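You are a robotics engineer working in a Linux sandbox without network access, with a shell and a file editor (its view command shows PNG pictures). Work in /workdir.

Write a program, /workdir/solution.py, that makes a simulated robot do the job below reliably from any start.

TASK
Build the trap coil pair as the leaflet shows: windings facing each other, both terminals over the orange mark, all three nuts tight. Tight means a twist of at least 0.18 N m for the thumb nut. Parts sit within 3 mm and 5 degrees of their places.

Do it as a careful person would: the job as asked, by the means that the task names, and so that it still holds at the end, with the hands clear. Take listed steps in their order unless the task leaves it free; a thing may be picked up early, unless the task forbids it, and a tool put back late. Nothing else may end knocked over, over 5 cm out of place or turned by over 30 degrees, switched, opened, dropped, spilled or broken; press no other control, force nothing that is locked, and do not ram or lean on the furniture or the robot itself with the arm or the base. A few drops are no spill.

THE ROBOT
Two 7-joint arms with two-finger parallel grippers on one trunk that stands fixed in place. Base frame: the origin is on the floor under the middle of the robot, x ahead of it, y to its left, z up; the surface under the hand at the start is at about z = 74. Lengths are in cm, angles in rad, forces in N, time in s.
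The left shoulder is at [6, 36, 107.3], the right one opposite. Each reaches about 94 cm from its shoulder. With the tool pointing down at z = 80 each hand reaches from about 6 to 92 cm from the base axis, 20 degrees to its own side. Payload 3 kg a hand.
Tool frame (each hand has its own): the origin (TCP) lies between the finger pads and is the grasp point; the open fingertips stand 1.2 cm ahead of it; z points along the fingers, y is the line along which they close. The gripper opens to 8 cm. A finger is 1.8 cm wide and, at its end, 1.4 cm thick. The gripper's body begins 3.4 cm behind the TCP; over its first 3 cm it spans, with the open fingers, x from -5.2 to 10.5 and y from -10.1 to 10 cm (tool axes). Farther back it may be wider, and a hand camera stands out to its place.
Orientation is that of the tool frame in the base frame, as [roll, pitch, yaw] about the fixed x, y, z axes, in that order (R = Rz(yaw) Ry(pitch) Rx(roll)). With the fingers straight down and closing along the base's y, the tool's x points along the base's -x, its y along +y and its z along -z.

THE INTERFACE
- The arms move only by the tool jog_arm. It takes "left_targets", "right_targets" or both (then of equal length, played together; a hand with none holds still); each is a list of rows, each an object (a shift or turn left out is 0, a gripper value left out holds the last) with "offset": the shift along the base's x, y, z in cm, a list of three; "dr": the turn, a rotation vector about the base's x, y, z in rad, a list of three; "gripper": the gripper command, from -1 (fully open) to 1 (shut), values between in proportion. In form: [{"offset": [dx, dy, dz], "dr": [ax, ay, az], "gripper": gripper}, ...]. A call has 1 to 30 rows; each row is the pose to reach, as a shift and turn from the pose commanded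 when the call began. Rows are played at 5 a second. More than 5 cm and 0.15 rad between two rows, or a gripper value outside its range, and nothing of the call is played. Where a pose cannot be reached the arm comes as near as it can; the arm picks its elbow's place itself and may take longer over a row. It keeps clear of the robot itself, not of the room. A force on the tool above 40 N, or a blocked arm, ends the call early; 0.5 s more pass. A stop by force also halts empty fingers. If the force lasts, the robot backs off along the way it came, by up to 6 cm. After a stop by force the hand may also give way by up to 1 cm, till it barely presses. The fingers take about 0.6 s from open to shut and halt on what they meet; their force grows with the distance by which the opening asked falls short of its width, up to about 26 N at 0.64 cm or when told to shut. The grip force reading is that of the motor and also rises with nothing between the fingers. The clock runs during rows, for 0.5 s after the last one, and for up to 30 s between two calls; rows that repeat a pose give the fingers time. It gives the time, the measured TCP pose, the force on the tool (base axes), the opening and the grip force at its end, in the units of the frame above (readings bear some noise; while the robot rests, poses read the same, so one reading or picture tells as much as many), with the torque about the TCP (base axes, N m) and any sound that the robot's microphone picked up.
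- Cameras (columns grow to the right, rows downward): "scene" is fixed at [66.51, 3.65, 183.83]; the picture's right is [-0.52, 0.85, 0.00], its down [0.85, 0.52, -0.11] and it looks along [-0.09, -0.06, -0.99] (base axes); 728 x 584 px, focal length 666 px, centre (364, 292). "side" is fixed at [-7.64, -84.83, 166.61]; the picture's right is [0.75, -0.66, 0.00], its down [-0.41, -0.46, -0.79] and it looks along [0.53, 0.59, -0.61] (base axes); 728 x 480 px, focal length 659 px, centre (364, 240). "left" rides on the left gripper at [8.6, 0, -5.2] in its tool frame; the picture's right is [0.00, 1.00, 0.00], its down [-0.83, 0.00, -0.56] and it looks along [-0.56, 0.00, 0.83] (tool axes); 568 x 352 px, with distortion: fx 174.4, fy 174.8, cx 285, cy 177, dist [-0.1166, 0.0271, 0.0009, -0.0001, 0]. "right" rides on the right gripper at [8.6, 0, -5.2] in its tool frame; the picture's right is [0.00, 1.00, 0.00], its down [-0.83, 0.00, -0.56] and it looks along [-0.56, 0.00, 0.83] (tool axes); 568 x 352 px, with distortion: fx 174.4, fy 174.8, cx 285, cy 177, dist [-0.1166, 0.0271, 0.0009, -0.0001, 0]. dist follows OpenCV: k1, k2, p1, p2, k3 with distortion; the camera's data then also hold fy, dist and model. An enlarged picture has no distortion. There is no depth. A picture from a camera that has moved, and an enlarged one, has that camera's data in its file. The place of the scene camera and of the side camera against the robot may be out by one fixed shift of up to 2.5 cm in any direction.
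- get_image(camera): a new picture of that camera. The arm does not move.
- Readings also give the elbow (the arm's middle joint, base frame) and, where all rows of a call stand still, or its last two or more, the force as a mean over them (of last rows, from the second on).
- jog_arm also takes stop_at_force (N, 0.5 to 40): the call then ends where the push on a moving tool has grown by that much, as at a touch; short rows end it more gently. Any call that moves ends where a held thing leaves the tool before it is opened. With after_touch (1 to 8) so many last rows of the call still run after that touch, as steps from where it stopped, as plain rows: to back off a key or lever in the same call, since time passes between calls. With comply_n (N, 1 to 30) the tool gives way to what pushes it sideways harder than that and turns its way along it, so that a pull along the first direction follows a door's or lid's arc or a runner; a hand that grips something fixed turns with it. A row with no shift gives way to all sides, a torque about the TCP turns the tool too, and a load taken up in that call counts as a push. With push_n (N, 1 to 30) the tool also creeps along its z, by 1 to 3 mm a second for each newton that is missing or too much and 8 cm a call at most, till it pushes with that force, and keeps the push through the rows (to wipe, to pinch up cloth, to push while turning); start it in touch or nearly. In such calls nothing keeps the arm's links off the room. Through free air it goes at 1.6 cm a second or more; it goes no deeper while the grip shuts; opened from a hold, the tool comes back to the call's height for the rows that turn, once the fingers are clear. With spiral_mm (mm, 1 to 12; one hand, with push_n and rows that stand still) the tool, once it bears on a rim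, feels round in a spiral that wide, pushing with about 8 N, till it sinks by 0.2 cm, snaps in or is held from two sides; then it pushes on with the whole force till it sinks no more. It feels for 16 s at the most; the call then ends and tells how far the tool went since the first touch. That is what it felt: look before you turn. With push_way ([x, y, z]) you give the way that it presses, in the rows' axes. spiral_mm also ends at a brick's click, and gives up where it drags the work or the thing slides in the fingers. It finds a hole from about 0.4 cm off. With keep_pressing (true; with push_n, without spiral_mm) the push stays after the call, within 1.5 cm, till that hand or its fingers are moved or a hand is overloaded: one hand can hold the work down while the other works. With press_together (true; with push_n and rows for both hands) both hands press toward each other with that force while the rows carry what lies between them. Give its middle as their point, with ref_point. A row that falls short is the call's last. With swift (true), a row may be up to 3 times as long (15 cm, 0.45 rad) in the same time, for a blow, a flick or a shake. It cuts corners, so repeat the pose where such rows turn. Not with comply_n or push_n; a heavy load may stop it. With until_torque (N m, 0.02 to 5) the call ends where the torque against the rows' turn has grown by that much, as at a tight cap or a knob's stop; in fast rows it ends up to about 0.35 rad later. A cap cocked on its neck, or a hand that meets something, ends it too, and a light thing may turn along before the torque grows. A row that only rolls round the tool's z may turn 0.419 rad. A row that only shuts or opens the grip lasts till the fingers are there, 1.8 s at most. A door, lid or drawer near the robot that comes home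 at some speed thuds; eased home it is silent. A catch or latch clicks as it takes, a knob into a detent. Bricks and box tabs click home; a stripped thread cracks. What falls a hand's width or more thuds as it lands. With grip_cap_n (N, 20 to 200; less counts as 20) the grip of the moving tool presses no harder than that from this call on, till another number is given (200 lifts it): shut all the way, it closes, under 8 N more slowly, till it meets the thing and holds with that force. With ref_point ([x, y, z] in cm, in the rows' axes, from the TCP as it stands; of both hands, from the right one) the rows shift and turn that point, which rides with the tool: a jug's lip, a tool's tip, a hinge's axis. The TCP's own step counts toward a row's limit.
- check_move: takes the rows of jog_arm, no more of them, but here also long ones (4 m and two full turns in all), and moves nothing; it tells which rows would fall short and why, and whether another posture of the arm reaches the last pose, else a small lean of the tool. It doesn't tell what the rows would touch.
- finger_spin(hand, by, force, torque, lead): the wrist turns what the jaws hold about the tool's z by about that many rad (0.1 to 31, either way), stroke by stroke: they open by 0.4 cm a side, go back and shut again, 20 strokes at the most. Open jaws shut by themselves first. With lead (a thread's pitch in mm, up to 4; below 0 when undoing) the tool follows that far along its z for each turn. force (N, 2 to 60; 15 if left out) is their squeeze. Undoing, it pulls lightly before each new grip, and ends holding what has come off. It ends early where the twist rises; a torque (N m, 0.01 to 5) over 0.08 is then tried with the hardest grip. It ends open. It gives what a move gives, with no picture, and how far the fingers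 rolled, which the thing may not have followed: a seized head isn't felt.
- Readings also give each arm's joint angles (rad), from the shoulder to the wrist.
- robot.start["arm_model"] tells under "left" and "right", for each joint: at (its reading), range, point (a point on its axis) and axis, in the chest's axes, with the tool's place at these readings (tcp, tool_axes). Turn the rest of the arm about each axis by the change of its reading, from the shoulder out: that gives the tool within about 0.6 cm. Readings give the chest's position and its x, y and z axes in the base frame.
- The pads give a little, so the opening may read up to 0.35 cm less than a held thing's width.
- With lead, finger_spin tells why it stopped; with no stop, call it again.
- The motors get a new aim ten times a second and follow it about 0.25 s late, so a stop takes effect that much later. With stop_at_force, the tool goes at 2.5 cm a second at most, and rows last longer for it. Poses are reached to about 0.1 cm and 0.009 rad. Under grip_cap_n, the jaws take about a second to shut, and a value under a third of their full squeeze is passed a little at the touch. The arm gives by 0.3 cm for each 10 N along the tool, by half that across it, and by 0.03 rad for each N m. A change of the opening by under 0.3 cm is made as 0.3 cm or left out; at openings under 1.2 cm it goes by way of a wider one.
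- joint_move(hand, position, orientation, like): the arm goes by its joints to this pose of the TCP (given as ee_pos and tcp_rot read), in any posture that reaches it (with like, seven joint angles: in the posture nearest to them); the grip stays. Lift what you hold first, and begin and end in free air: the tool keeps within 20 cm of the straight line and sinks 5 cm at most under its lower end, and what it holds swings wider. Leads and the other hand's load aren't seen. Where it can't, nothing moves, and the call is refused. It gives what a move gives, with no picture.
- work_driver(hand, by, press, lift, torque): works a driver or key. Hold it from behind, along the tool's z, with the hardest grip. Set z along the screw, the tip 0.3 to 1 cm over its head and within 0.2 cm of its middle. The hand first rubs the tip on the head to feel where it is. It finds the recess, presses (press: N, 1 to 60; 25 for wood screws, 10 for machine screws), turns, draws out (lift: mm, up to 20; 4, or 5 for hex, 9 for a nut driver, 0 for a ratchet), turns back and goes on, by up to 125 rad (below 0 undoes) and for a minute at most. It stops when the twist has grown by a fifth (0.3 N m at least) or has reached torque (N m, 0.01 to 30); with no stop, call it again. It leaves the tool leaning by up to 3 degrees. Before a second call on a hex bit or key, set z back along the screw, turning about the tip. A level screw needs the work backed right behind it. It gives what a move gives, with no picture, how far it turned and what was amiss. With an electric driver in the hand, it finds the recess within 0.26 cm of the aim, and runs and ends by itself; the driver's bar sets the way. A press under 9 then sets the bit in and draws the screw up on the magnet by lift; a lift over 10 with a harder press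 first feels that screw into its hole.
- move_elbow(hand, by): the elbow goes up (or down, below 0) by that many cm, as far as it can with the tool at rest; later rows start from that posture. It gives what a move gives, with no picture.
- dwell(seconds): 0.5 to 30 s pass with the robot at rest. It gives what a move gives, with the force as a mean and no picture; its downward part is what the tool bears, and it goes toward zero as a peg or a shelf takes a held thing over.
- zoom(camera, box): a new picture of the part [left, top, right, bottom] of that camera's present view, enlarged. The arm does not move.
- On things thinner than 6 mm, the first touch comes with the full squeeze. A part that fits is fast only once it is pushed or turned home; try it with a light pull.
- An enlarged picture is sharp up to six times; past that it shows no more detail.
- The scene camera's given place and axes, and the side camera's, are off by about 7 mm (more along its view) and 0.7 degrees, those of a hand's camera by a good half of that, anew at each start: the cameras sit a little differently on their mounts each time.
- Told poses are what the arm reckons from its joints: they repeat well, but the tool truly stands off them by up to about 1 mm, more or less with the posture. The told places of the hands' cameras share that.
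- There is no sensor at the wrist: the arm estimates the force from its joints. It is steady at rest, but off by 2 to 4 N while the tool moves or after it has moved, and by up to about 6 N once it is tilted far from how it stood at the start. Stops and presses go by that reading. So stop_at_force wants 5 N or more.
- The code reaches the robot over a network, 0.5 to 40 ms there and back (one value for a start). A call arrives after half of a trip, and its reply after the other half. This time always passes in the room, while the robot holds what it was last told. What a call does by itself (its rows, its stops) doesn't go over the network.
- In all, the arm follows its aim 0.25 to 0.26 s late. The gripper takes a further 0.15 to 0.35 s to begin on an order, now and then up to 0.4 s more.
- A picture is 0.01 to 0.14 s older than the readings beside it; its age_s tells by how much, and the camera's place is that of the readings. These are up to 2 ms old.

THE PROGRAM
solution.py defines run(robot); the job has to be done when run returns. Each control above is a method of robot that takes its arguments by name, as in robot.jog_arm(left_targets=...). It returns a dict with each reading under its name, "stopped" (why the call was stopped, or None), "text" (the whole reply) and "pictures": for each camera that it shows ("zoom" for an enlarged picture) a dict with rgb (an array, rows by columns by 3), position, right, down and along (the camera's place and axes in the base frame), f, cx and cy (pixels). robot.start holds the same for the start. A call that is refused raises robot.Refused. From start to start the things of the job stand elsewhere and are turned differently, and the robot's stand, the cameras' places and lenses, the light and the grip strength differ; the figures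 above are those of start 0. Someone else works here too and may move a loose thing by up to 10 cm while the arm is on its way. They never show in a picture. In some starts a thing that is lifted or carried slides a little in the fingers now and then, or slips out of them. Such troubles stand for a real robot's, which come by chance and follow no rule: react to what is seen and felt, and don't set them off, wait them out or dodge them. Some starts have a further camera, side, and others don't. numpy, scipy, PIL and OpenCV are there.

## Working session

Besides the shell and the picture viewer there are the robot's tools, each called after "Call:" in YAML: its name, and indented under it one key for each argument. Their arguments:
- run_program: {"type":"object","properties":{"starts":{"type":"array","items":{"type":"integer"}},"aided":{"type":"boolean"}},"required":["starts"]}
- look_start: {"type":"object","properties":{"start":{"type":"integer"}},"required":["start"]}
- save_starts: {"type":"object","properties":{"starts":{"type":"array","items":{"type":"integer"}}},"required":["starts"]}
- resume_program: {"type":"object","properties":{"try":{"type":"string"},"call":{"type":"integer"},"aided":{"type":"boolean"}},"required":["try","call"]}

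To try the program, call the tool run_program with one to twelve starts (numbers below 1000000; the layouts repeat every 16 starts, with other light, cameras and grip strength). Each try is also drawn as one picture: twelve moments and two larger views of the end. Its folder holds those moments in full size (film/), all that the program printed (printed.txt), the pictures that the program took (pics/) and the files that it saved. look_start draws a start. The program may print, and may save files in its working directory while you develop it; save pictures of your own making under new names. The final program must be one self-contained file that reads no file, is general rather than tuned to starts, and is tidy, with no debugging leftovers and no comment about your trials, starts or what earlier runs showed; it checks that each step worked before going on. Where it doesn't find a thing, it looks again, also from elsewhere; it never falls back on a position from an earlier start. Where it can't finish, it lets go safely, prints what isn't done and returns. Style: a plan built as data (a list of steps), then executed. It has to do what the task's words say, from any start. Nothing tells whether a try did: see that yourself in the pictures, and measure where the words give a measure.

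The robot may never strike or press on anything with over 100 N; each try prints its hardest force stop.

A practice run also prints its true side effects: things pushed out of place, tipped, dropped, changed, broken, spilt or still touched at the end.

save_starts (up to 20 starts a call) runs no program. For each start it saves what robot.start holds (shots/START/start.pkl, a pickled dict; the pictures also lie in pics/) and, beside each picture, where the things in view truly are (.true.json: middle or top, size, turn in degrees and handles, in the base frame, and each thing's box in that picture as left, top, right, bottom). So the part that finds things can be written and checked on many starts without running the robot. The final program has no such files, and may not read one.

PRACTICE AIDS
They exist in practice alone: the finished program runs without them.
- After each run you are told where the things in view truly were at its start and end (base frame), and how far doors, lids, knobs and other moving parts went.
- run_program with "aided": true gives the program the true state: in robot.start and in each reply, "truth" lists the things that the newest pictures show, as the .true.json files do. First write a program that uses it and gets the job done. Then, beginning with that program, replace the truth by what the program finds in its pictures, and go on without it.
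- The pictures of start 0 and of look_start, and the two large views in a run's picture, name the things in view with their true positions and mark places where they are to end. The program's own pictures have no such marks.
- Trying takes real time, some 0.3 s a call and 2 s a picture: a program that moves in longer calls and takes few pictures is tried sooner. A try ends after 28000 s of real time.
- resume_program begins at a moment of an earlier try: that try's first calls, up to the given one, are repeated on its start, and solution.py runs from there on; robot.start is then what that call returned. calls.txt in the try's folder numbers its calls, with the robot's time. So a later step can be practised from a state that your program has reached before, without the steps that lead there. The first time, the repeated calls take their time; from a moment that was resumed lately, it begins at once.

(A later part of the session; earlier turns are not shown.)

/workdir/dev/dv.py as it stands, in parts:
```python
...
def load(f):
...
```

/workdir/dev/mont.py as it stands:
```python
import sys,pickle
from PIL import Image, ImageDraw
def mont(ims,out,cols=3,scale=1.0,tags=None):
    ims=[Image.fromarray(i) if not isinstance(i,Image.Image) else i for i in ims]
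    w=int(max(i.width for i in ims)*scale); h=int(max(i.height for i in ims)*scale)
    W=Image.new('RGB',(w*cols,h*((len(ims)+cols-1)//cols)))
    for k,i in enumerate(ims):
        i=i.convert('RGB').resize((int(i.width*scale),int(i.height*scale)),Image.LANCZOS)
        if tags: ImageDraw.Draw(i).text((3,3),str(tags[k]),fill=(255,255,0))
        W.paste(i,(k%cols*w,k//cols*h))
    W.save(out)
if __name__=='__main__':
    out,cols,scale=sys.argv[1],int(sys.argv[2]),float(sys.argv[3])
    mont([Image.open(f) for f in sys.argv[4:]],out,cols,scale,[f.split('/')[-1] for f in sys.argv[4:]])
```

```bash
cd /workdir; cat parts/60_job.py parts/70_plan.py
```

```text
# ---------------------------------------------------------------- looking

FOUND, STILL_THERE = 0.47, 0.36  # least merit of a fit: of a new find, and of a thing where it is expected
TIGHT, TIGHT_ENOUGH = 0.3, 0.23  # twist on a nut, in N m: as first asked, and the least where the fingers slip
PITCH = 1.0  # of a nut's thread, in mm
STROKES = (200 * DEG, 80 * DEG)  # of the wrist; the short one is for where room is lacking


class Job:
    def __init__(self, robot):
        self.robot, self.bench = robot, Bench()
        self.arms = [Arm(robot, side) for side in ("left", "right")]
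        self.cameras = {arm: Camera(robot, arm.side, arm) for arm in self.arms}
        self.scene = Camera(robot, "scene")
        self.anchors = {}  # kind of coil: its pose as a hand's camera measured it

    def travel(self, arm, goal):
        """Go over everything to the level above a goal."""
        if self.bench.corner is None:
            return arm.move(goal)
        other = [(HAND, other.tool) for other in self.arms if other is not arm]
        for T in route(arm, goal, Obstacles(self.bench.bodies() + other)):
            arm.move(T, step=2.5 if arm.hold else ROW_SHIFT)

    def park(self):
        for arm in self.arms:
            if apart(arm.tool, arm.home) > 2:
                self.travel(arm, arm.home)
            arm.straighten()

    def lookouts(self):
        """The scene camera with both hands out of its way, then each hand's camera from above the bench."""
        self.park()
        yield self.scene
        for (x, y), arm in itertools.product(((45, 12), (58, 20), (52, -4)), self.arms):
            self.travel(arm, tool_pose((x, y * arm.sign, TABLE + 27, 0, 0, np.pi)))
            yield self.cameras[arm]
            self.park()

    def survey(self, kinds=KINDS):
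        """Bring the list of things up to date; what has gone from its place is looked for."""
        bench = self.bench
        for camera in self.lookouts():
            view = camera.view()
            if bench.corner is None:
                bench.corner = view.bench_corner()
            if bench.corner is None:
                continue
            if camera is self.scene:
                bench.things = [thing for thing in bench.things if self.confirm(view, thing)]
            for kind in kinds:
                self.search(camera, view, kind)
            if not any(bench.missing(kind) for kind in kinds):
                return self.park()
        raise Trouble("cannot find: " + ", ".join(kind.name for kind in kinds if bench.missing(kind)))

    def confirm(self, view, thing):
        """Whether the scene camera shows a thing where it was, or has no sight of that place."""
        others = self.bench.bodies(thing)
        if thing.doubted or view.share_shown(*thing.body, others) < 0.15:
            return not thing.doubted
        span = (0.6, 0.6, 0, 0, 0, 0.04 * thing.shows_yaw)
        fit = view.fit(*thing.body, span, others)
        if merit(fit) < FOUND + 0.1:
            fit = self.scene.view(*thing.body).fit(*thing.body, span, others)
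        if merit(fit) < (STILL_THERE if thing.kind is BASE_KIND else FOUND):
            return False
        thing.pose = fit.pose
        return True

    def search(self, camera, view, kind):
        """Add the missing things of a kind that this camera shows."""
        bench = self.bench
        if not bench.missing(kind):
            return
        shape = bench.assembly() if kind is BASE_KIND else kind.shape
        for T, play in self.guesses(view, kind, shape):
            others = bench.bodies()
            if view.share_shown(shape, T, others) < (0.1 if kind.sign else 0.45):
                continue
            fit = camera.view(shape, T, 2.5).fit(shape, T, (1.3, 1.3, 0, 0, 0, play * DEG), others, count=6,
                                                 loose=(0, 0, 2 * (shape.radius > 5), 0, 0, 0))
            if merit(fit) > FOUND:
                ray = apply(fit.pose, shape.middle) - view.eye
                found = shift(*ray * (T[2, 3] - fit.pose[2, 3]) / ray[2]) @ fit.pose
                if bench.has_room(shape, found):
                    bench.things.append(Thing(kind, found, shape))
                if not bench.missing(kind):
                    return

    def guesses(self, view, kind, shape):
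        """Poses at which a thing of this kind may be, each with the play of its yaw."""
        bench = self.bench
        if kind is SPACER_KIND:
            for stand, x in itertools.product(bench.of(STAND_KIND), PEGS):
                yield stand.pose @ shift(x, 0, STAND_TOP), 0
        xs, ys = bench.corner[0, 3] + np.arange(1, 53, 0.3), bench.corner[1, 3] + np.arange(1, 78, 0.3)
        for rest in kind.rests:
            poses = [turn(z=yaw * DEG) @ rest.pose for yaw in rest.yaws]
            for T in view.spots(kind.sign or shape, poses, xs, ys, bench.bodies(), kind.count + 3):
                yield T, rest.play

    def measure(self, arm, thing, span=1.3, rivals=()):
        """Fix a thing's pose with a hand's camera; `rivals` are other poses that it may turn out to have."""
        view, others = self.cameras[arm].view(*thing.body, span + 0.7), self.bench.bodies(thing) + arm.load()
        fits = [view.fit(thing.shape, T, (span, span, 0, 0, 0, play), others)
                for T, play in [(thing.pose, 0.1 * thing.shows_yaw), *rivals]]
        fit = max(fits, key=merit)
        if merit(fit) < STILL_THERE:
            thing.doubted = True
            raise Trouble(f"the {thing.kind.name} is not where it was")
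        thing.pose = fit.pose
        if fit is not fits[0]:
            raise Trouble(f"the {thing.kind.name} lies another way up than it seemed")

    def calibrate(self, side):
        """Find how a hand's camera truly sits, by rolling the hand above the nearer coil."""
        self.survey(COILS)
        arm = next(arm for arm in self.arms if arm.side == side)
        camera = self.cameras[arm]
        coil = max((self.bench.of(kind)[0] for kind in COILS), key=lambda thing: arm.sign * thing.pose[1, 3])
        yaw, views, poses = arm.middle_yaw(coil.pose @ DOWN), [], []
        for roll, height, span in ((0, 15, 5), (-90, 15, 2.5), (-90, 9.5, 2.5), (90, 9.5, 2.5), (90, 15, 2.5)):
            T = tool_pose((*coil.pose[:2, 3], TABLE + height, 0, 0, yaw + roll * DEG))
            if views:
                arm.move(T)
            else:
                self.travel(arm, T)
            view = camera.view(*coil.body, span)
            fit = view.fit(coil.shape, poses[0] if poses else coil.pose, (span, span, 0, 0, 0, 0.1),
                           loose=(0, 0, 1.5, 0, 0, 0), count=6)
            if fit is not NO_FIT:
                fit = max(fit, view.fit(coil.shape, fit.pose, (1, 1, 1.2, 0, 0, 0.05), loose=0.02), key=merit)
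            if merit(fit) < STILL_THERE:
                raise Trouble(f"the {coil.kind.name} is not where it was")
            views.append(view)
            poses.append(fit.pose)
            coil.pose = on_bench(poses[0])
        mount, coil.pose = fit_mount(views, poses, coil.shape)
        if min(merit(view.judge(*coil.body)) for view in views) < STILL_THERE:
            raise Trouble(f"the {side} camera's pictures do not agree")
        camera.mount, self.anchors[coil.kind] = mount, coil.pose

    def align_scene(self):
        """Find how the scene camera truly sits, from where the hands' cameras put the two coils."""
        self.bench.things = []
        self.survey(COILS)
        seen, true = (np.array([complex(*T[:2, 3]) for T in poses]) for poses in (
            [self.bench.of(kind)[0].pose for kind in COILS], [self.anchors[kind] for kind in COILS]))
        factor = (true[1] - true[0]) / (seen[1] - seen[0])
        if abs(factor - 1) > 0.07:
            self.calibrate("left")
            self.calibrate("right")
            raise Trouble("a coil was moved")
        told = self.scene.seat
        foot = true[0] + factor * (complex(*told[:2, 3]) - seen[0])
        eye = foot.real, foot.imag, TABLE + abs(factor) * (told[2, 3] - TABLE)
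        self.scene.mount = inv(told) @ pose(eye, (0, 0, np.angle(factor))) @ pose(rotvec=rotvec(told))
        self.bench = Bench()

    # ------------------------------------------------------------ handling

    def fit_in_hand(self, arm, guess, span, loose):
        """The held part's pose in the tool frame as the hand's camera shows it, or None where it does not.

        `span` and `loose` are in level axes, with y along the line on which the fingers close.
        """
        shape = arm.hold.kind.shape
        view = self.cameras[arm].view(shape, arm.tool @ guess, 1.2)
        frame = pose(arm.tool[:3, 3], (0, 0, np.arctan2(-arm.tool[0, 1], arm.tool[1, 1])))
        fit = max(view.fit(shape, arm.tool @ guess, span, loose=loose, frame=frame),
                  view.judge(shape, arm.tool @ guess), key=lambda fit: fit.edges)
        return inv(arm.tool) @ fit.pose if merit(fit) > STILL_THERE else None

    def check_grip(self, arm):
        """Take account of how the part has slid and tipped in the fingers; tells whether it was made out."""
        hold, coil = arm.hold, arm.hold.kind in COILS
        seen = self.fit_in_hand(arm, hold.seen, (0, 0, 1.0, 0.2 * coil, 0.15, 0),
                                (0.05, 0.05, 0, 0.02, 0, 0.02 * coil))
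        if seen is not None:
            hold.pose, hold.seen = seen @ inv(hold.seen) @ hold.pose, seen
        return seen is not None

    def approach(self, move):
        """Go down round a part, measuring it anew on the way, since it may have been moved."""
        arm, part, opening = move.arm, move.part, move.hold.width + 1.5
        grasp, name = inv(part.pose) @ move.grasp, part.kind.name
        arm.set_opening(opening)
        self.travel(arm, move.grasp)
        for span, rivals, height, step in ((1.3, part.look_alikes(), 2.8, 1.0), (0.8, (), 0.0, 0.3)):
            self.measure(arm, part, span, rivals)
            T = part.pose @ grasp
            if np.isinf(pick_site(self.bench, part).cost(arm, T, opening)):
                raise Trouble(f"there is no room to take the {name}")
            arm.move(raised(T, arm.tool[2, 3] - T[2, 3]))
            if arm.feel_down(T[2, 3] + height, 12, step):
                raise Trouble(f"the {arm.side} hand touched something on its way to the {name}")
        arm.settle(T)
        return grasp

    def pick(self, move):
        arm, part, kind, coil = move.arm, move.part, move.part.kind, move.part.kind in COILS
        grasp = self.approach(move)
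        arm.set_opening(0)
        if abs(arm.opening - move.hold.width) > 0.35:
            raise Trouble(f"the {arm.side} hand did not get hold of the {kind.name}")
        if coil:
            self.measure(arm, part, 0.4)
        held = inv(arm.tool) @ part.pose @ grasp @ move.hold.pose
        if not coil:
            held[1, 3] = move.hold.pose[1, 3]  # the fingers have centred it
        arm.hold = Hold(kind, held, move.hold.width)
        self.bench.things.remove(part)
        seen = self.fit_in_hand(arm, held, (0.15, 0.15, 0.15, 0, 0, 0), (0, 0, 0, 0.01, 0.01, 0.01 * coil))
        arm.hold.seen = held if seen is None else seen  # something may stand in the camera's way down here
        arm.move(raised(arm.tool, 2.5), step=0.7)

    def aim(self, arm, target):
        """The best place of a target for the held part."""
        place = target.best(arm, arm.hold)[1]
        if place is None:
            raise Trouble(f"the {arm.hold.kind.name} cannot be put in its place as it is held")
        return place

    def look_past_load(self, arm):
        """Shift the hand, if need be, until its camera sees enough of the base beside what it holds."""
        base, view, options = self.bench.base, self.cameras[arm].view(), []
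        obstacles = Obstacles(self.bench.bodies())
        for x, y in itertools.product((0, -4, -8), (0, 5, -5)):
            step = shift(*arm.tool[:2, :2] @ (x, y))
            T = step @ arm.tool
            if np.isfinite(arm.strain(T)) and leg_gap(arm, arm.tool, T, obstacles) > 0.8:
                shown = view.share_shown(base.shape, inv(step) @ base.pose, arm.load())
                options.append((shown - 0.03 * np.hypot(x, y), T))
        if options:
            arm.move(max(options, key=lambda option: option[0])[1], step=2.5)

    def insert(self, arm, seat):
        """Bring the held part over its seat and lower it until it rests there."""
        bench, hold, kind = self.bench, arm.hold, arm.hold.kind
        place = inv(bench.base.pose) @ self.aim(arm, seat_target(bench, kind, seat))
        self.travel(arm, bench.base.pose @ place @ inv(hold.pose))
        if kind in COILS:
            self.look_past_load(arm)
        self.measure(arm, bench.base)
        if not self.check_grip(arm):
            raise Trouble(f"the {kind.name} does not sit right in the {arm.side} hand")
        goal = bench.base.pose @ place @ inv(hold.pose)
        if np.isinf(Site(bench, bench.base).cost(arm, goal, hold.width + 1.1)):
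            raise Trouble(f"the hand has no room at the place of the {kind.name}")
        self.travel(arm, goal)
        entry = kind.entry - seat[2, 3]
        if arm.feel_down(goal[2, 3] + entry + 0.6, 10, step=1.0):
            raise Trouble(f"the {kind.name} touched something above its place")
        arm.settle(raised(goal, entry + 0.6), hold.pose[:3, 3])
        self.work_down(arm, bench.base.pose @ place, entry)

    def work_down(self, arm, place, entry):
        """Lower the held part to its place; it meets its guide `entry` above that."""
        hold, force, options, stuck = arm.hold, 7, {}, 0

        def short():
            return (arm.tool @ hold.pose)[2, 3] - place[2, 3]

        while stuck < 5:
            before = short()
            arm.feel_down(arm.tool[2, 3] - before - 0.7, force, **options)
            if short() < -0.55 and not arm.stopped:
                raise Trouble(f"the {hold.kind.name} finds nothing to rest on")
            if short() < 0.35 or self.check_grip(arm) and short() < 0.35:
                return
            stuck = stuck + 1 if short() > before - 0.2 else 0
            if stuck in (1, 3) and short() > entry - 0.5:
                arm.jog([{}] * 3, push_n=7, spiral_mm=4, push_way=[0, 0, -1])
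            force, options = (12 + 2 * stuck, {"comply_n": 4}) if short() < entry - 0.5 else (10, {})
        raise Trouble(f"the {hold.kind.name} does not go down")

    def release(self, arm):
        """Let go of the held part and take the hand up from it."""
        width, arm.hold = arm.hold.width, None
        arm.set_opening(width + 1.1)
        arm.move(raised(arm.tool, 2.0), step=0.7)
        arm.move(at_level(arm, raised(arm.tool, 3.0)), step=1.5)

    def put_down(self, arm, target):
        """Set the held part on the mat."""
        goal = self.aim(arm, target) @ inv(arm.hold.pose)
        self.travel(arm, goal)
        if not arm.feel_down(goal[2, 3] + 1.0, 10, step=1.0):
            arm.feel_down(goal[2, 3] - 0.3, 6, step=0.2)
        self.release(arm)

    def rearrange(self, parts, seat):
        """Move a part that no hand can bring straight to its seat to where and how it is better to take."""
        kind = parts[0].kind
        for (k, rest), part in itertools.product(enumerate(kind.rests), parts):
            bench = self.bench.without(part)
            onward = bench_target(bench, kind, kind.rests[k - 1]) if k else seat_target(bench, kind, seat)
            target = bench_target(bench, kind, rest, lambda place: best_move(
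                bench, self.arms, Thing(kind, place, kind.shape), onward).cost)
            move = best_move(self.bench, self.arms, part, target)
            if move.arm:
                self.pick(move)
                return self.put_down(move.arm, target)
        raise Trouble(f"neither hand can take the {kind.name}")

    def next_move(self, kind, seat):
        """A move to the seat for one of the parts of a kind, the far ones first, since they fit fewer seats."""
        bench = self.bench
        for _ in range(4):
            self.survey()
            parts = sorted(bench.of(kind), key=lambda part: -np.hypot(*part.pose[:2, 3]))
            parts = [part for part in parts if bench.lies_on_base(part)] or parts
            for part in parts:
                move = best_move(bench, self.arms, part, seat_target(bench.without(part), kind, seat))
                if move.arm:
                    return move
            self.rearrange(parts, seat)
        raise Trouble(f"no hand can bring the {kind.name} to its place")

    def hover(self, point):
        """Bring a free hand above a point to turn a nut there; returns the arm, its first pose and its stroke."""
        site, options = Site(self.bench, self.bench.base), []
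        for arm, stroke, middle in itertools.product(self.arms, STROKES, np.array([0, -35, 35, -90, 90]) * DEG):
            yaw = arm.middle_yaw(pose(point) @ DOWN) + middle
            sweep = [tool_pose((*point, 0, 0, yaw + roll)) for roll in np.linspace(stroke / 2, -stroke / 2, 11)]
            cost = max(arm.strain(T) + site.cost(arm, T, 4.0) for T in sweep) + 15 / stroke
            options.append((cost, arm, sweep[0], sweep[-1], stroke))
        for cost, arm, first, last, stroke in sorted(options, key=lambda option: option[0]):
            if np.isfinite(cost) and arm.reaches(at_level(arm, first), first, last):
                arm.set_opening(4.0)
                self.travel(arm, first)
                return arm, first, stroke
        raise Trouble("neither hand has room to turn the nut")

    def height_over_seat(self, arm, name, kind, seat):
        """How far above its seat the hand's camera shows a part to be; None where it does not show it."""
        base, camera, rest = self.bench.base, self.cameras[arm], self.bench.assembly(but=name)
        fit = camera.view(*base.body, 1.0).fit(rest, base.pose, (0.6, 0.6, 0, 0, 0, 0.05),
                                               [(kind.shape, base.pose @ seat)])
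        if merit(fit) > STILL_THERE:
            base.pose = fit.pose
        T = raised(base.pose @ seat, 0.3)
        fit = camera.view(kind.shape, T, 1.5).fit(kind.shape, T, (0, 0, 0.9, 0, 0, 0), [(rest, base.pose)],
                                                  loose=(0.03, 0.03, 0, 0.01, 0.01, 0))
        return (inv(base.pose @ seat) @ fit.pose)[2, 3] if merit(fit) > STILL_THERE else None

    def spin(self, arm, T, height, stroke, twist):
        """Turn a nut down by `height`, to where T grips it, and somewhat on; tells whether it bore the twist."""
        arm.move(at_level(arm, raised(T, height)))
        if arm.feel_down(T[2, 3] + height, 12, step=0.6):
            raise Trouble(f"the {arm.side} hand touched something on its way to the nut")
        drop, borne = PITCH / 10 * stroke / (2 * np.pi), False
        for left in np.arange(height, -2 * drop, -drop):
            arm.move(raised(T, max(0.0, left)))
            arm.settle(raised(T, max(0.0, left)))
            arm.read(self.robot.finger_spin(hand=arm.side, by=stroke, force=60, torque=twist, lead=PITCH))
            borne |= "rose to the torque" in arm.stopped
        arm.move(raised(arm.tool, 4.0), step=1.0)
        self.travel(arm, T)
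        return borne

    # ------------------------------------------------------------ steps

    def mount(self, name, kind, seat):
        """Bring a part of this kind to a seat, given in the base's frame."""
        bench, move = self.bench, self.next_move(kind, seat)
        self.pick(move)
        self.insert(move.arm, seat)
        self.release(move.arm)
        height = self.height_over_seat(move.arm, name, kind, seat)
        if height is None or height > 0.25:
            bench.things.append(Thing(kind, raised(bench.base.pose @ seat, height or 0), kind.shape))
            raise Trouble(f"{name} is not down in its place")
        bench.seat(name, kind, seat)

    def tighten(self, name):
        """Run a nut down its stud and tighten it."""
        bench = self.bench
        self.survey()
        home = shift(*bench.seated[name][1][:2, 3], STACK_TOP)
        arm, T, stroke = self.hover(apply(bench.base.pose @ home, (0, 0, 1.4)))
        grasp, twist, borne = inv(bench.base.pose) @ T, TIGHT, False
        for _ in range(7):
            height = self.height_over_seat(arm, name, NUT_KIND, home)
            if height is None:
                raise Trouble(f"{name} is not on its stud")
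            bench.seat(name, NUT_KIND, raised(home, height))
            if height < 0.15:
                if borne:
                    return bench.seat(name, NUT_KIND, home)
                twist = max(TIGHT_ENOUGH, twist - 0.03)
            borne = self.spin(arm, bench.base.pose @ grasp, max(0.0, height), stroke, twist)
        raise Trouble(f"{name} does not come tight on the coil")

    def make_safe(self):
        """Put down what is held and take the hands up, open."""
        for arm in self.arms:
            if arm.hold:
                kind, (body,) = arm.hold.kind, arm.load()
                arm.move(at_level(arm, arm.tool, arm.hold), step=0.7)
                targets = [bench_target(self.bench, kind, rest) for rest in kind.rests + [Rest(body[1])]]
                self.put_down(arm, next((target for target in targets if target.best(arm, arm.hold)[0] < np.inf),
                                        targets[0]))
            elif lowest(arm.bodies(arm.tool)) < LEVEL - 1:
                if arm.opening < 3.0:
                    arm.set_opening(3.6)
                arm.move(at_level(arm, arm.tool), step=1.0)


# ---------------------------------------------------------------- the plan

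NUT_START = STUD_TOP - 1.0  # a nut slides this far down before its thread takes
ATTEMPTS = 7

Step = namedtuple("Step", "title action arguments")


def mount_step(name, kind, x=0.0, y=0.0, z=0.0):
    return Step(f"put on {name}", Job.mount, (name, kind, shift(x, y, z)))


PLAN = [
    Step("calibrate the left camera", Job.calibrate, ("left",)),
    Step("calibrate the right camera", Job.calibrate, ("right",)),
    Step("align the scene camera", Job.align_scene, ()),
    mount_step("the lower coil", LOWER_COIL, z=PLATE_TOP),
    mount_step("the cell", CELL_KIND, z=POCKET_FLOOR),
    *(mount_step(f"spacer {k}", SPACER_KIND, *stud, PLATE_TOP + FLANGE) for k, stud in enumerate(STUDS, 1)),
    mount_step("the upper coil", UPPER_COIL, z=STACK_TOP - COIL_HEIGHT),
    *(mount_step(f"nut {k}", NUT_KIND, *stud, NUT_START) for k, stud in enumerate(STUDS, 1)),
    *(Step(f"tighten nut {k}", Job.tighten, (f"nut {k}",)) for k in (1, 2, 3)),
    Step("take the hands away", Job.park, ()),
]


def attempt(title, action, *arguments):
    try:
        action(*arguments)
    except (Trouble, arguments[0].robot.Refused) as trouble:
        print(f"{title}: {trouble}")
        return False
    return True


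def carry_out(job, step):
    for _ in range(ATTEMPTS):
        if attempt(step.title, step.action, job, *step.arguments):
            return True
        any(attempt("making safe", Job.make_safe, job) for _ in range(3))
    return False


def run(robot):
    job = Job(robot)
    for done, step in enumerate(PLAN):
        if not carry_out(job, step):
            attempt("taking the hands away", Job.park, job)
            print("Not done: " + "; ".join(step.title for step in PLAN[done:]))
            return
    print("The coil pair is built.")
```

```bash
cd /workdir; cat dev/hook.py; ls dev; cat dev/dv.py; ls runs | tail -30
```

```text
# ======== dev only
import os, pickle, time, traceback, sys, warnings
warnings.simplefilter('ignore')
np.set_printoptions(precision=2, suppress=True, linewidth=200)
_L = {'n': 0, 'clock': 0.0, 'truth': None, 'f': None}
def log(*a):
    if _L['f'] is None: _L['f'] = open('log.txt', 'w')
    print(f"[{_L['clock']:.0f}]", *a, file=_L['f'], flush=True)
def desc(T): return None if T is None else f"{T[:3,3]} {Rotation.from_matrix(T[:3,:3]).as_euler('xyz',degrees=True).round(1)}"
def _name(shape):
    for k in KINDS:
        if k.shape is shape: return k.name.replace(' ', '_')
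    return 'assembly'
def _overlay(view, shape, T, others):
    im = view.rgb.copy()
    if T is None: return im
    p, w = view.contour(shape, T, others, 5)
    if not len(p): return im
    W = apply(T, p); slack = max(1, .04 * view.pixels_per_cm(apply(T, shape.middle)))
    n, o, s = view.edge_offsets(W, w @ T[:3, :3].T, slack + .5)
    for q, ok in zip(view.project(W), (s > 0) & (abs(o) < slack)):
        cv2.circle(im, tuple(np.round(q * 16).astype(int).tolist()), 10, (0, 255, 255) if ok else (255, 0, 0), -1, cv2.LINE_AA, 4)
    return im
_fit = View.fit
def _fit2(self, shape, T, span, others=(), **kw):
    t = time.process_time(); f = _fit(self, shape, T, span, others, **kw); who = sys._getframe(1).f_code.co_name
    if who == 'confirm' and merit(f) > FOUND + .1: return f
    _L['n'] += 1; tag = f"{_L['n']:03d}_{who}_{_name(shape)}"
    cv2.imwrite(f'dbg_{tag}.jpg', _overlay(self, shape, f.pose if f.pose is not None else T, others)[..., ::-1])
    d = '' if f.pose is None else f"d{f.pose[:3,3]-T[:3,3]} r{np.degrees(rotvec(f.pose@inv(T))).round(1)}"
    log(' fit', tag, desc(f.pose), d, f'e{f.edges:.2f} c{f.colour:.2f} s{f.seen:.2f} m{merit(f):.2f} {time.process_time()-t:.1f}s')
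    if SAVE:
        pickle.dump(dict(pic=self.pic, told=self.told, mount=inv(self.told) @ self.camera, mat=self.mat, tool=self.blockers[0][1] if self.blockers else None, opening=self.opening,
                     name=_name(shape), seated=[(k.name, S) for k, S in _L['job'].bench.seated.values()], T=T, span=span, kw=kw, fit=tuple(f), truth=self.truth,
                     others=[(_name(s) if s is not FIXTURES else 'fixtures', P) for s, P in others]), open(f'dbg_{tag}.pkl', 'wb'))
    return f
View.fit = _fit2
_vinit = View.__init__
def _vinit2(self, picture, *a): _vinit(self, picture, *a); self.pic = picture; self.truth = _L['truth']; self.opening = None
View.__init__ = _vinit2
_cview = Camera.view
def _cview2(self, *a, **k):
    v = _cview(self, *a, **k); v.opening = self.arm.opening if self.arm else None; return v
Camera.view = _cview2
class _Robot:
    def __init__(s, r): s._r = r; s.start = r.start; s.Refused = r.Refused
    def __getattr__(s, name):
        def call(**kw):
            r = getattr(s._r, name)(**kw); _L['clock'] = r.get('clock', _L['clock']); _L['truth'] = r.get('truth')
            if name == 'check_move':
                _L['checks'] = _L.get('checks', 0) + 1
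                if 'fall short' in r['text']: log('  veto', r['text'][:170].replace('\n', ' '))
            if name == 'joint_move': log('  joint_move', kw['hand'], r['stopped'], r[kw['hand'] + '_joint angles'])
            if name in ('jog_arm', 'finger_spin'):
                _L['text'] = r['text']
                h = kw.get('hand') or ('left' if 'left_targets' in kw else 'right'); rows = kw.get(h + '_targets', [])
                o = {k: v for k, v in kw.items() if not k.endswith('targets')}
                extra = [l for l in r['text'].split('\n') if not l.startswith(('clock', 'left', 'right', 'chest', 'stops so far', 'stopped')) and l.strip()]
                if o or r['stopped'] or extra or (rows and 'gripper' in rows[0]) or VERBOSE:
                    log('  ', h[0], len(rows), o or '', r[h + '_ee_pos'], r[h + '_tcp_rot'], 'F', r[h + '_ft_force'], 'Tz', r[h + '_ft_torque'][2], 'op', r[h + '_opening'], r[h + '_grasp_force'], (r['stopped'] or '')[:75].replace('the force on the tool changed by as much as was asked', 'TOUCH'), str(extra)[:300] if extra else '', r[h + '_joint angles'] if name == 'finger_spin' else '', _nuts() if name == 'finger_spin' else '')
            return r
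        return call
def _wrap(cls, name, show=None):
    f = getattr(cls, name)
    def g(self, *a, **k):
        log(name, show(self, *a) if show else ''); return f(self, *a, **k)
    setattr(cls, name, g)
_wrap(Job, 'pick', lambda s, m: f"{m.arm.side} {m.part.kind.name} {desc(m.part.pose)} tool {m.arm.coordinates(m.grasp)}")
for _n in ('insert', 'release', 'put_down', 'rearrange'): _wrap(Job, _n)
_cg = Job.check_grip
def _cg2(self, arm):
    hold = arm.hold; old = hold.seen; ok = _cg(self, arm); m = hold.kind.shape.middle
    log('  grip change', hold.kind.name, ok, apply(hold.seen, m) - apply(old, m), np.degrees(rotvec(hold.seen @ inv(old))).round(1), 'held', apply(arm.tool @ hold.pose, m), _near(apply(arm.tool @ hold.pose, m)))
    return ok
Job.check_grip = _cg2
def _near(p):
    c = [t for t in (_L['truth'] or []) if 'centre' in t]
    if not c: return ''
    t = min(c, key=lambda t: np.linalg.norm(t['centre'] - p)); return f"true {t['name']} {t['centre']} y{t.get('yaw')} t{t.get('tilt')}"
_of = Job.height_over_seat
def _of2(self, arm, name, kind, seat):
    o = _of(self, arm, name, kind, seat); log('  height', kind.name, o and round(o, 2), _nuts() if kind is NUT_KIND else ''); return o
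Job.height_over_seat = _of2
def _nuts(word='nut'): return ' '.join(f"{t['centre']}y{t.get('yaw')}t{t.get('tilt')}" for t in (_L['truth'] or []) if word in t['name'] and 'stand' not in t['name'] and 'centre' in t)
_gl = Arm.glide
def _gl2(self, T, step, **o):
    _gl(self, T, step, **o)
    if not self.stopped and (np.linalg.norm(self.tool[:3, 3] - T[:3, 3]) > 0.5 or turned_by(self.tool, T) > 0.04):
        log('  SHORT', self.coordinates(T), self.coordinates(self.tool), 'str %.1f' % self.stretch(T), [l for l in _L['text'].split('\n') if l.startswith(self.side + '_j') or not l.startswith(('clock', 'left', 'right', 'chest'))])
Arm.glide = _gl2
_rd = Arm.read
def _rd2(self, reply):
    hold = self.hold
    try: _rd(self, reply)
    except Trouble:
        log('SLIP', hold.kind.name, 'tool', self.coordinates(self.tool), 'since grip %.1f' % (_L['clock'] - _L.get('t0', 0)), 'from', _L.get('p0'), [f.name for f in traceback.extract_stack()[::-1][2:7]])
        _L['job'].robot.dwell(seconds=1.5); _L['job'].cameras[self].view(); log('SLIP now', _nuts({'lower coil': 'trap', 'upper coil': 'trap'}.get(hold.kind.name, hold.kind.name)))
        raise
    if self.hold is None: _L['t0'] = _L['clock']; _L['p0'] = self.tool[:3, 3]
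Arm.read = _rd2
_fm = fit_mount
def fit_mount(*a):
    m, T = _fm(*a); log('mount', m[:3, 3], np.degrees(rotvec(m)), desc(T)); return m, T
_bm = best_move
def best_move(*a):
    t = time.process_time(); m = _bm(*a)
    if a[2] in a[0].things: log(f'best_move {time.process_time()-t:.1f}s cost {m.cost:.1f} checks', _L.get('checks'))
    return m
_attempt = attempt
def attempt(title, action, *arguments):
    _L['job'] = arguments[0]; log('==', title)
    def act(*a):
        try: action(*a)
        except Exception as e: log('TROUBLE', repr(e), ' < '.join(f.name for f in traceback.extract_tb(e.__traceback__)[::-1][:5])); raise
    return _attempt(title, act, *arguments)
_run = run
def run(robot):
    _run(_Robot(robot)); log('end')
SAVE, VERBOSE = True, False
build.sh
dv.py
exp1.py
exp2.py
exp3.py
geo0.py
hook.py
ins.py
last.py
lib0.py
mont.py
t1.py
t10.py
t11.py
t12.py
t13.py
t14.py
t15.py
t16.py
t17.py
t18.py
t2.py
t3.py
t4.py
t5.py
t6.py
t7.py
t8.py
t9.py
import sys,glob,pickle,time,json,os; sys.path.insert(0,'/workdir/dev')
for _f in sorted(glob.glob('/workdir/parts/*.py')): exec(compile(open(_f).read(),_f,'exec'),globals())
from mont import mont
np.set_printoptions(precision=3,suppress=True,linewidth=200)
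def overlay(view,items,others=(),mag=1,crop=None):
    im=cv2.resize(view.rgb,None,fx=mag,fy=mag,interpolation=cv2.INTER_CUBIC) if mag!=1 else view.rgb.copy()
    allp=[]
    for shape,T in items:
        if T is None: continue
        p,w=view.contour(shape,T,others,4)
        if not len(p): continue
        W=apply(T,p); slack=max(1,.04*view.pixels_per_cm(apply(T,shape.middle)))
        n,o,s=view.edge_offsets(W,w@T[:3,:3].T,slack+.5); uv=view.project(W); allp.append(uv)
        for q,ok in zip((uv+.5)*mag-.5,(s>0)&(abs(o)<slack)):
            cv2.circle(im,tuple(np.round(q*16).astype(int).tolist()),12,(0,255,255) if ok else (255,0,0),-1,cv2.LINE_AA,4)
    if crop and allp:
        uv=np.vstack(allp)*mag; c=(uv.min(0)+uv.max(0))/2
        im=cv2.getRectSubPix(im,crop,tuple(c.tolist()))
    return im
def desc(T): return None if T is None else (T[:3,3].round(2).tolist(),Rotation.from_matrix(T[:3,:3]).as_euler('xyz',degrees=True).round(1).tolist())
def fdesc(f): return f'{desc(f.pose)} e{f.edges:.2f} c{f.colour:.2f} n{f.seen}'

def load(f):
    d=pickle.load(open(f,'rb')); 
    hand=[(fingers_at(round(10*d['opening'])),d['tool']),(PALM,d['tool'])] if d['tool'] is not None else []
    v=View(d['pic'],d.get('told',camera_pose(d['pic'])),d['mount'],d['mat'],hand)
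    K={k.name:k for k in KINDS}
    asm=Shape(BASE,*((K[n].shape,S) for n,S in d['seated']))
    def sh(n): return FIXTURES if n=='fixtures' else asm if n=='assembly' else K[n.replace('_',' ')].shape
    d['shape']=sh(d['name']); d['oth']=[(sh(n),P) for n,P in d['others']]
    return v,d
014_start7
015_start7
016_start0
016_start1
016_start11
016_start12
016_start13
016_start2
016_start5
016_start7
017_start0
017_start1
017_start13
017_start2
017_start3
017_start5
018_start36
018_start38
018_start39
018_start40
018_start41
018_start42
018_start43
018_start44
018_start46
018_start47
019_start41
019_start43
019_start46
019_start47
```

```bash
cd /workdir; grep -h "SLIP" runs/0{13,14,15,16,17,18,19}*/log.txt /dev/null | cut -c1-260; echo; grep -c "^.*SLIP [a-z]* *[a-z]* tool" runs/0{13,16,17,18,19}*/log.txt | tr '\n' ' '; cat dev/exp3.py; nproc; free -g | head -2
```

```text
[500] SLIP nut tool [ 62.03 -15.32  87.59   0.33  -0.11   4.41] since grip 6.8 from [ 81.26 -29.91  75.65] ['glide', '_gl2', 'move', 'travel', 'insert']
[502] SLIP now [62.2, -4.1, 84.0]y33.0t0 [65.1, -17.8, 74.7]y-75.0t0 [54.1, 3.0, 84.0]y151.0t0
[460] SLIP nut tool [76.62 -2.37 85.25  0.12 -0.12  3.93] since grip 3.7 from [76.63 -2.39 75.59] ['glide', '_gl2', 'move', 'travel', 'insert']
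[462] SLIP now [53.0, -5.4, 84.0]y133.0t0 [76.7, -2.3, 74.7]y0.0t0 [70.6, -6.5, 74.7]y165.0t0
[492] SLIP nut tool [71.4  -5.39 87.56  0.12 -0.13  3.92] since grip 5.4 from [76.7  -2.19 75.58] ['glide', '_gl2', 'move', 'travel', 'insert']
[494] SLIP now [53.0, -5.4, 84.0]y133.0t0 [74.3, -3.6, 74.7]y0.0t0 [70.6, -6.5, 74.7]y165.0t0
[419] SLIP nut tool [ 68.75 -21.23  86.43   0.     0.     4.45] since grip 3.7 from [ 68.75 -21.21  75.43] ['glide', '_gl2', 'move', 'travel', 'insert']
[421] SLIP now [67.0, -15.9, 74.7]y-175.0t0 [66.4, 4.8, 74.7]y-159.0t0 [64.7, -21.6, 74.7]y170.0t180
[338] SLIP spacer tool [64.51 10.62 91.8   0.    0.01  1.84] since grip 5.1 from [67.39 14.81 80.62] ['glide', '_gl2', 'move', 'travel', 'insert']
[340] SLIP now [62.1, -4.0, 79.1]y-122.0t0 [54.1, 3.0, 79.1]y-130.0t0 [66.5, 13.7, 77.9]y-59.0t2
[149] SLIP cell tool [ 80.45 -24.96  90.94   0.07  -0.17   3.55] since grip 3.6 from [ 80.43 -25.    79.18] ['glide', '_gl2', 'move', 'travel', 'insert']
[151] SLIP now [76.5, -29.7, 75.4]y151.0t94
[153] SLIP cell tool [54.83  8.72 81.68 -0.1  -0.14  2.48] since grip 1.6 from [54.87  8.75 79.18] ['glide', '_gl2', 'move', 'pick', 'g']
[155] SLIP now [54.7, 8.9, 76.8]y-38.0t0
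[558] SLIP nut tool [68.56 -4.95 87.54  0.13  0.19  5.61] since grip 5.6 from [70.67 -6.54 75.59] ['glide', '_gl2', 'move', 'travel', 'insert']
[560] SLIP now [53.0, -5.4, 84.0]y117.0t0 [62.1, -11.1, 84.0]y54.0t0 [69.6, -5.7, 74.7]y-176.0t0
[604] SLIP nut tool [ 75.96 -21.97  83.55  -0.42   0.     4.71] since grip 12.5 from [69.58 -5.78 75.65] ['glide', '_gl2', 'feel_down', 'put_down', 'g']
[606] SLIP now [53.0, -5.4, 84.0]y117.0t0 [62.1, -11.1, 84.0]y54.0t0 [75.9, -21.9, 74.7]y-75.0t0
[364] SLIP upper coil tool [ 55.13 -20.45  78.08   0.     0.     3.63] since grip 2.4 from [ 55.11 -20.46  75.62] ['glide', '_gl2', 'move', 'pick', 'g']
[366] SLIP now 
[400] SLIP upper coil tool [ 55.24 -20.42  78.06  -0.    -0.     3.64] since grip 2.3 from [ 55.27 -20.42  75.64] ['glide', '_gl2', 'move', 'pick', 'g']
[402] SLIP now [60.3, 2.6, 76.4]y-66.0t0 [54.1, -17.2, 74.9]y89.0t180
[360] SLIP upper coil tool [ 61.29 -31.2   86.26   0.     0.     3.75] since grip 3.7 from [ 61.31 -31.27  75.59] ['glide', '_gl2', 'move', 'travel', 'insert']
[362] SLIP now [66.2, -10.9, 76.4]y0.0t0 [61.1, -29.6, 74.9]y92.0t180
[370] SLIP upper coil tool [ 54.93 -30.45  87.68   0.     0.     3.82] since grip 4.4 from [ 54.93 -30.47  75.61] ['glide', '_gl2', 'move', 'travel', 'insert']
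[372] SLIP now [59.3, -7.8, 76.4]y-33.0t0 [54.1, -28.7, 74.9]y97.0t180
[398] SLIP upper coil tool [ 55.9  -31.61  84.96  -0.     0.     3.8 ] since grip 3.8 from [ 55.87 -31.63  75.59] ['glide', '_gl2', 'move', 'travel', 'insert']
[400] SLIP now [59.3, -7.8, 76.4]y-33.0t0 [54.7, -29.1, 74.9]y96.0t180
[354] SLIP upper coil tool [ 48.97 -16.96  83.53   0.     0.01   4.68] since grip 3.7 from [ 48.99 -16.94  75.5 ] ['glide', '_gl2', 'move', 'exp', '_exp']
[356] SLIP now 
[99] SLIP upper coil tool [ 48.37 -28.21  86.46   0.    -0.     4.87] since grip 4.0 from [ 48.33 -28.13  75.43] ['glide', '_gl2', 'move', 'exp', '_exp']
[101] SLIP now [48.5, 17.4, 74.9]y32.0t0 [53.1, -27.5, 74.9]y99.0t180

runs/013_start0/log.txt:1 runs/013_start1/log.txt:0 runs/013_start11/log.txt:0 runs/013_start13/log.txt:2 runs/013_start2/log.txt:1 runs/013_start7/log.txt:0 runs/016_start0/log.txt:0 runs/016_start1/log.txt:0 runs/016_start11/log.txt:0 runs/016_start12/log.txt:0 runs/016_start13/log.txt:0 runs/016_start2/log.txt:0 runs/016_start5/log.txt:0 runs/016_start7/log.txt:0 runs/017_start0/log.txt:1 runs/017_start1/log.txt:1 runs/017_start13/log.txt:3 runs/017_start2/log.txt:0 runs/017_start3/log.txt:0 runs/017_start5/log.txt:0 runs/018_start36/log.txt:0 runs/018_start38/log.txt:0 runs/018_start39/log.txt:0 runs/018_start40/log.txt:0 runs/018_start41/log.txt:2 runs/018_start42/log.txt:0 runs/018_start43/log.txt:0 runs/018_start44/log.txt:0 runs/018_start46/log.txt:1 runs/018_start47/log.txt:2 runs/019_start41/log.txt:1 runs/019_start43/log.txt:0 runs/019_start46/log.txt:0 runs/019_start47/log.txt:1 def exp(job, name, pinches):
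    object.__setattr__(UPPER_COIL, 'pinches', pinches); bench = job.bench
    job.survey(); part = bench.of(UPPER_COIL)[0]
    move = best_move(bench, job.arms, part, seat_target(bench.without(part), UPPER_COIL, shift(z=STACK_TOP - COIL_HEIGHT)))
    log('EXP', name, move.cost)
    job.pick(move); arm = move.arm; top = at_level(arm, arm.tool, arm.hold)
    arm.move(top, step=2.5); job.check_grip(arm)
    for k in range(2):
        arm.move(shift(-6, -6) @ top @ turn(z=0.4), step=2.5); arm.move(top, step=2.5); job.check_grip(arm)
    job.robot.dwell(seconds=10); job.check_grip(arm)
    job.put_down(arm, Target(Site(bench), [(0.0, part.pose)]))
def _exp(job, *a):
    try: exp(job, *a)
    except Trouble as e: log('EXP trouble', e); job.make_safe()
_T = ring_pinches(4.3, 1.15, 3.83, (270,)); _M = ring_pinches(3.75, 1.3, 2.83, (30, 150)); _M2 = ring_pinches(3.75, 1.15, 2.83, (30, 150))
PLAN = PLAN[:3] + [Step(n, _exp, (n, p)) for n, p in (('terminal', _T), ('mid', _M), ('terminal', _T), ('midlow', _M2), ('terminal', _T))]
2
               total        used        free      shared  buff/cache   available
Mem:               3           0           3           0           0           3
```

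```bash
cd /workdir; grep -v "fit \|check" runs/018_start47/log.txt | cut -c1-150 | grep "==\|pick\|insert\|release\|TROUBLE\|end" | head -80; python - <<'E'
import json,glob
f=sorted(glob.glob('/workdir/shots/0/pics/*scene*.true.json'))[0]
print(json.dumps(json.load(open(f)))[:1800])
E
```

```text
[0] == calibrate the left camera
[26] == calibrate the right camera
[51] == align the scene camera
[58] == put on the lower coil
[76] pick left lower coil [48.74 16.98 74.  ] [ 0.   0.  31.7] tool [45.35 18.18 75.95  0.16 -0.06  1.22]
[106] insert 
[125] release 
[131] == put on the cell
[139] pick left cell [39.79 -3.79 74.  ] [ 0.   0.  -1.4] tool [39.79 -3.73 79.2  -0.17  0.    1.55]
[161] insert 
[179] release 
[184] == put on spacer 1
[191] pick left spacer [64.87 22.42 74.8 ] [ 0.   0.  90.9] tool [64.87 22.42 80.6   0.    0.    3.94]
[211] insert 
[232] release 
[237] == put on spacer 2
[245] pick left spacer [64.94 17.65 74.8 ] [ 0.   0.  90.9] tool [64.94 17.65 80.6   0.   -0.    1.85]
[267] insert 
[285] release 
[290] == put on spacer 3
[295] pick left spacer [65.01 12.89 74.8 ] [ 0.   0.  90.9] tool [65.01 12.89 80.6   0.   -0.    1.85]
[317] insert 
[336] release 
[341] == put on the upper coil
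[347] pick right upper coil [ 52.56 -27.55  74.  ] [  0.    0.  -81.2] tool [ 54.91 -30.48  75.6    0.     0.     3.82]
[368] insert 
[372] TROUBLE Trouble('the upper coil slipped out of the right hand') read < _rd2 < jog < glide < _gl2
[372] == making safe
[372] == put on the upper coil
[375] pick right upper coil [ 53.58 -28.67  74.  ] [  0.    0.  -82.9] tool [ 55.84 -31.67  75.6    0.     0.     3.79]
[396] insert 
[400] TROUBLE Trouble('the upper coil slipped out of the right hand') read < _rd2 < jog < glide < _gl2
[400] == making safe
[403] == put on the upper coil
[406] pick right upper coil [ 54.19 -29.13  74.  ] [  0.    0.  -83.8] tool [ 56.41 -32.15  75.6    0.     0.     3.77]
[430] insert 
[449] release 
[454] == put on nut 1
[458] pick right nut [ 74.31 -23.58  74.  ] [0. 0. 0.] tool [ 74.31 -23.58  75.38   0.     0.     3.67]
[482] insert 
[496] release 
[500] == put on nut 2
[505] pick right nut [ 66.65 -24.31  74.  ] [0. 0. 0.] tool [ 66.65 -24.31  75.38   0.     0.     4.45]
[528] insert 
[544] release 
[549] == put on nut 3
[554] pick right nut [64.41  7.18 74.  ] [0. 0. 0.] tool [64.41  7.18 75.38 -0.    0.    4.97]
[579] insert 
[593] release 
[598] == tighten nut 1
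[1021] == tighten nut 2
[1347] == tighten nut 3
[1618] == take the hands away
[1628] end
{"time_s": 0.0, "things": [{"name": "coil base", "centre": [56.6, -2.9, 79.2], "size": [16.0, 15.0, 10.3], "yaw": -101.0, "tilt": 0, "foot_top_z": [74.0, 84.3], "box": [300, 230, 430, 360]}, {"name": "trap coil", "centre": [52.1, 23.1, 74.9], "size": [12.7, 13.4, 1.8], "yaw": 139.0, "tilt": 0, "foot_top_z": [74.0, 75.8], "box": [485, 316, 555, 397]}, {"name": "science cell", "centre": [43.4, 0.1, 76.8], "size": [3.0, 3.0, 5.6], "yaw": 53.0, "tilt": 0, "foot_top_z": [74.0, 79.6], "box": [411, 221, 435, 248]}, {"name": "trap coil", "centre": [52.4, -22.1, 74.9], "size": [12.7, 13.4, 1.8], "yaw": 85.0, "tilt": 180, "foot_top_z": [74.0, 75.8], "box": [249, 169, 324, 245]}, {"name": "coil spacer", "centre": [67.6, 24.4, 77.9], "size": [1.6, 1.5, 6.2], "yaw": -90.0, "tilt": 0, "foot_top_z": [74.8, 81.0], "box": [470, 438, 488, 454]}, {"name": "coil spacer", "centre": [67.6, 19.6, 77.9], "size": [1.6, 1.5, 6.2], "yaw": -90.0, "tilt": 0, "foot_top_z": [74.8, 81.0], "box": [444, 422, 460, 436]}, {"name": "coil spacer", "centre": [67.5, 14.8, 77.9], "size": [1.6, 1.5, 6.2], "yaw": -90.0, "tilt": 0, "foot_top_z": [74.8, 81.0], "box": [419, 406, 433, 419]}, {"name": "thumb nut", "centre": [65.1, -29.2, 74.7], "size": [2.6, 2.6, 1.4], "yaw": 28.0, "tilt": 0, "foot_top_z": [74.0, 75.4], "box": [192, 247, 209, 263]}, {"name": "thumb nut", "centre": [81.3, -30.1, 74.7], "size": [2.6, 2.6, 1.4], "yaw": -62.0, "tilt": 0, "foot_top_z": [74.0, 75.4], "box": [132, 328, 150, 345]}, {"name": "thumb nut", "centre": [68.9, -10.4, 74.7], "size": [2.6, 2.6, 1.4], "yaw": 52.0, "tilt": 0, "foot_top_z": [74.0, 75.4], "box": [277, 327, 294, 343]}, {"name": "spacer stand", "centre": [67.6, 19.6, 75.1], "size": [13.6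, 3.6, 2.2], "yaw": -90.0, "tilt": 0, "foot_top_z": [74.0, 76.2], "box": [407, 395, 492
```

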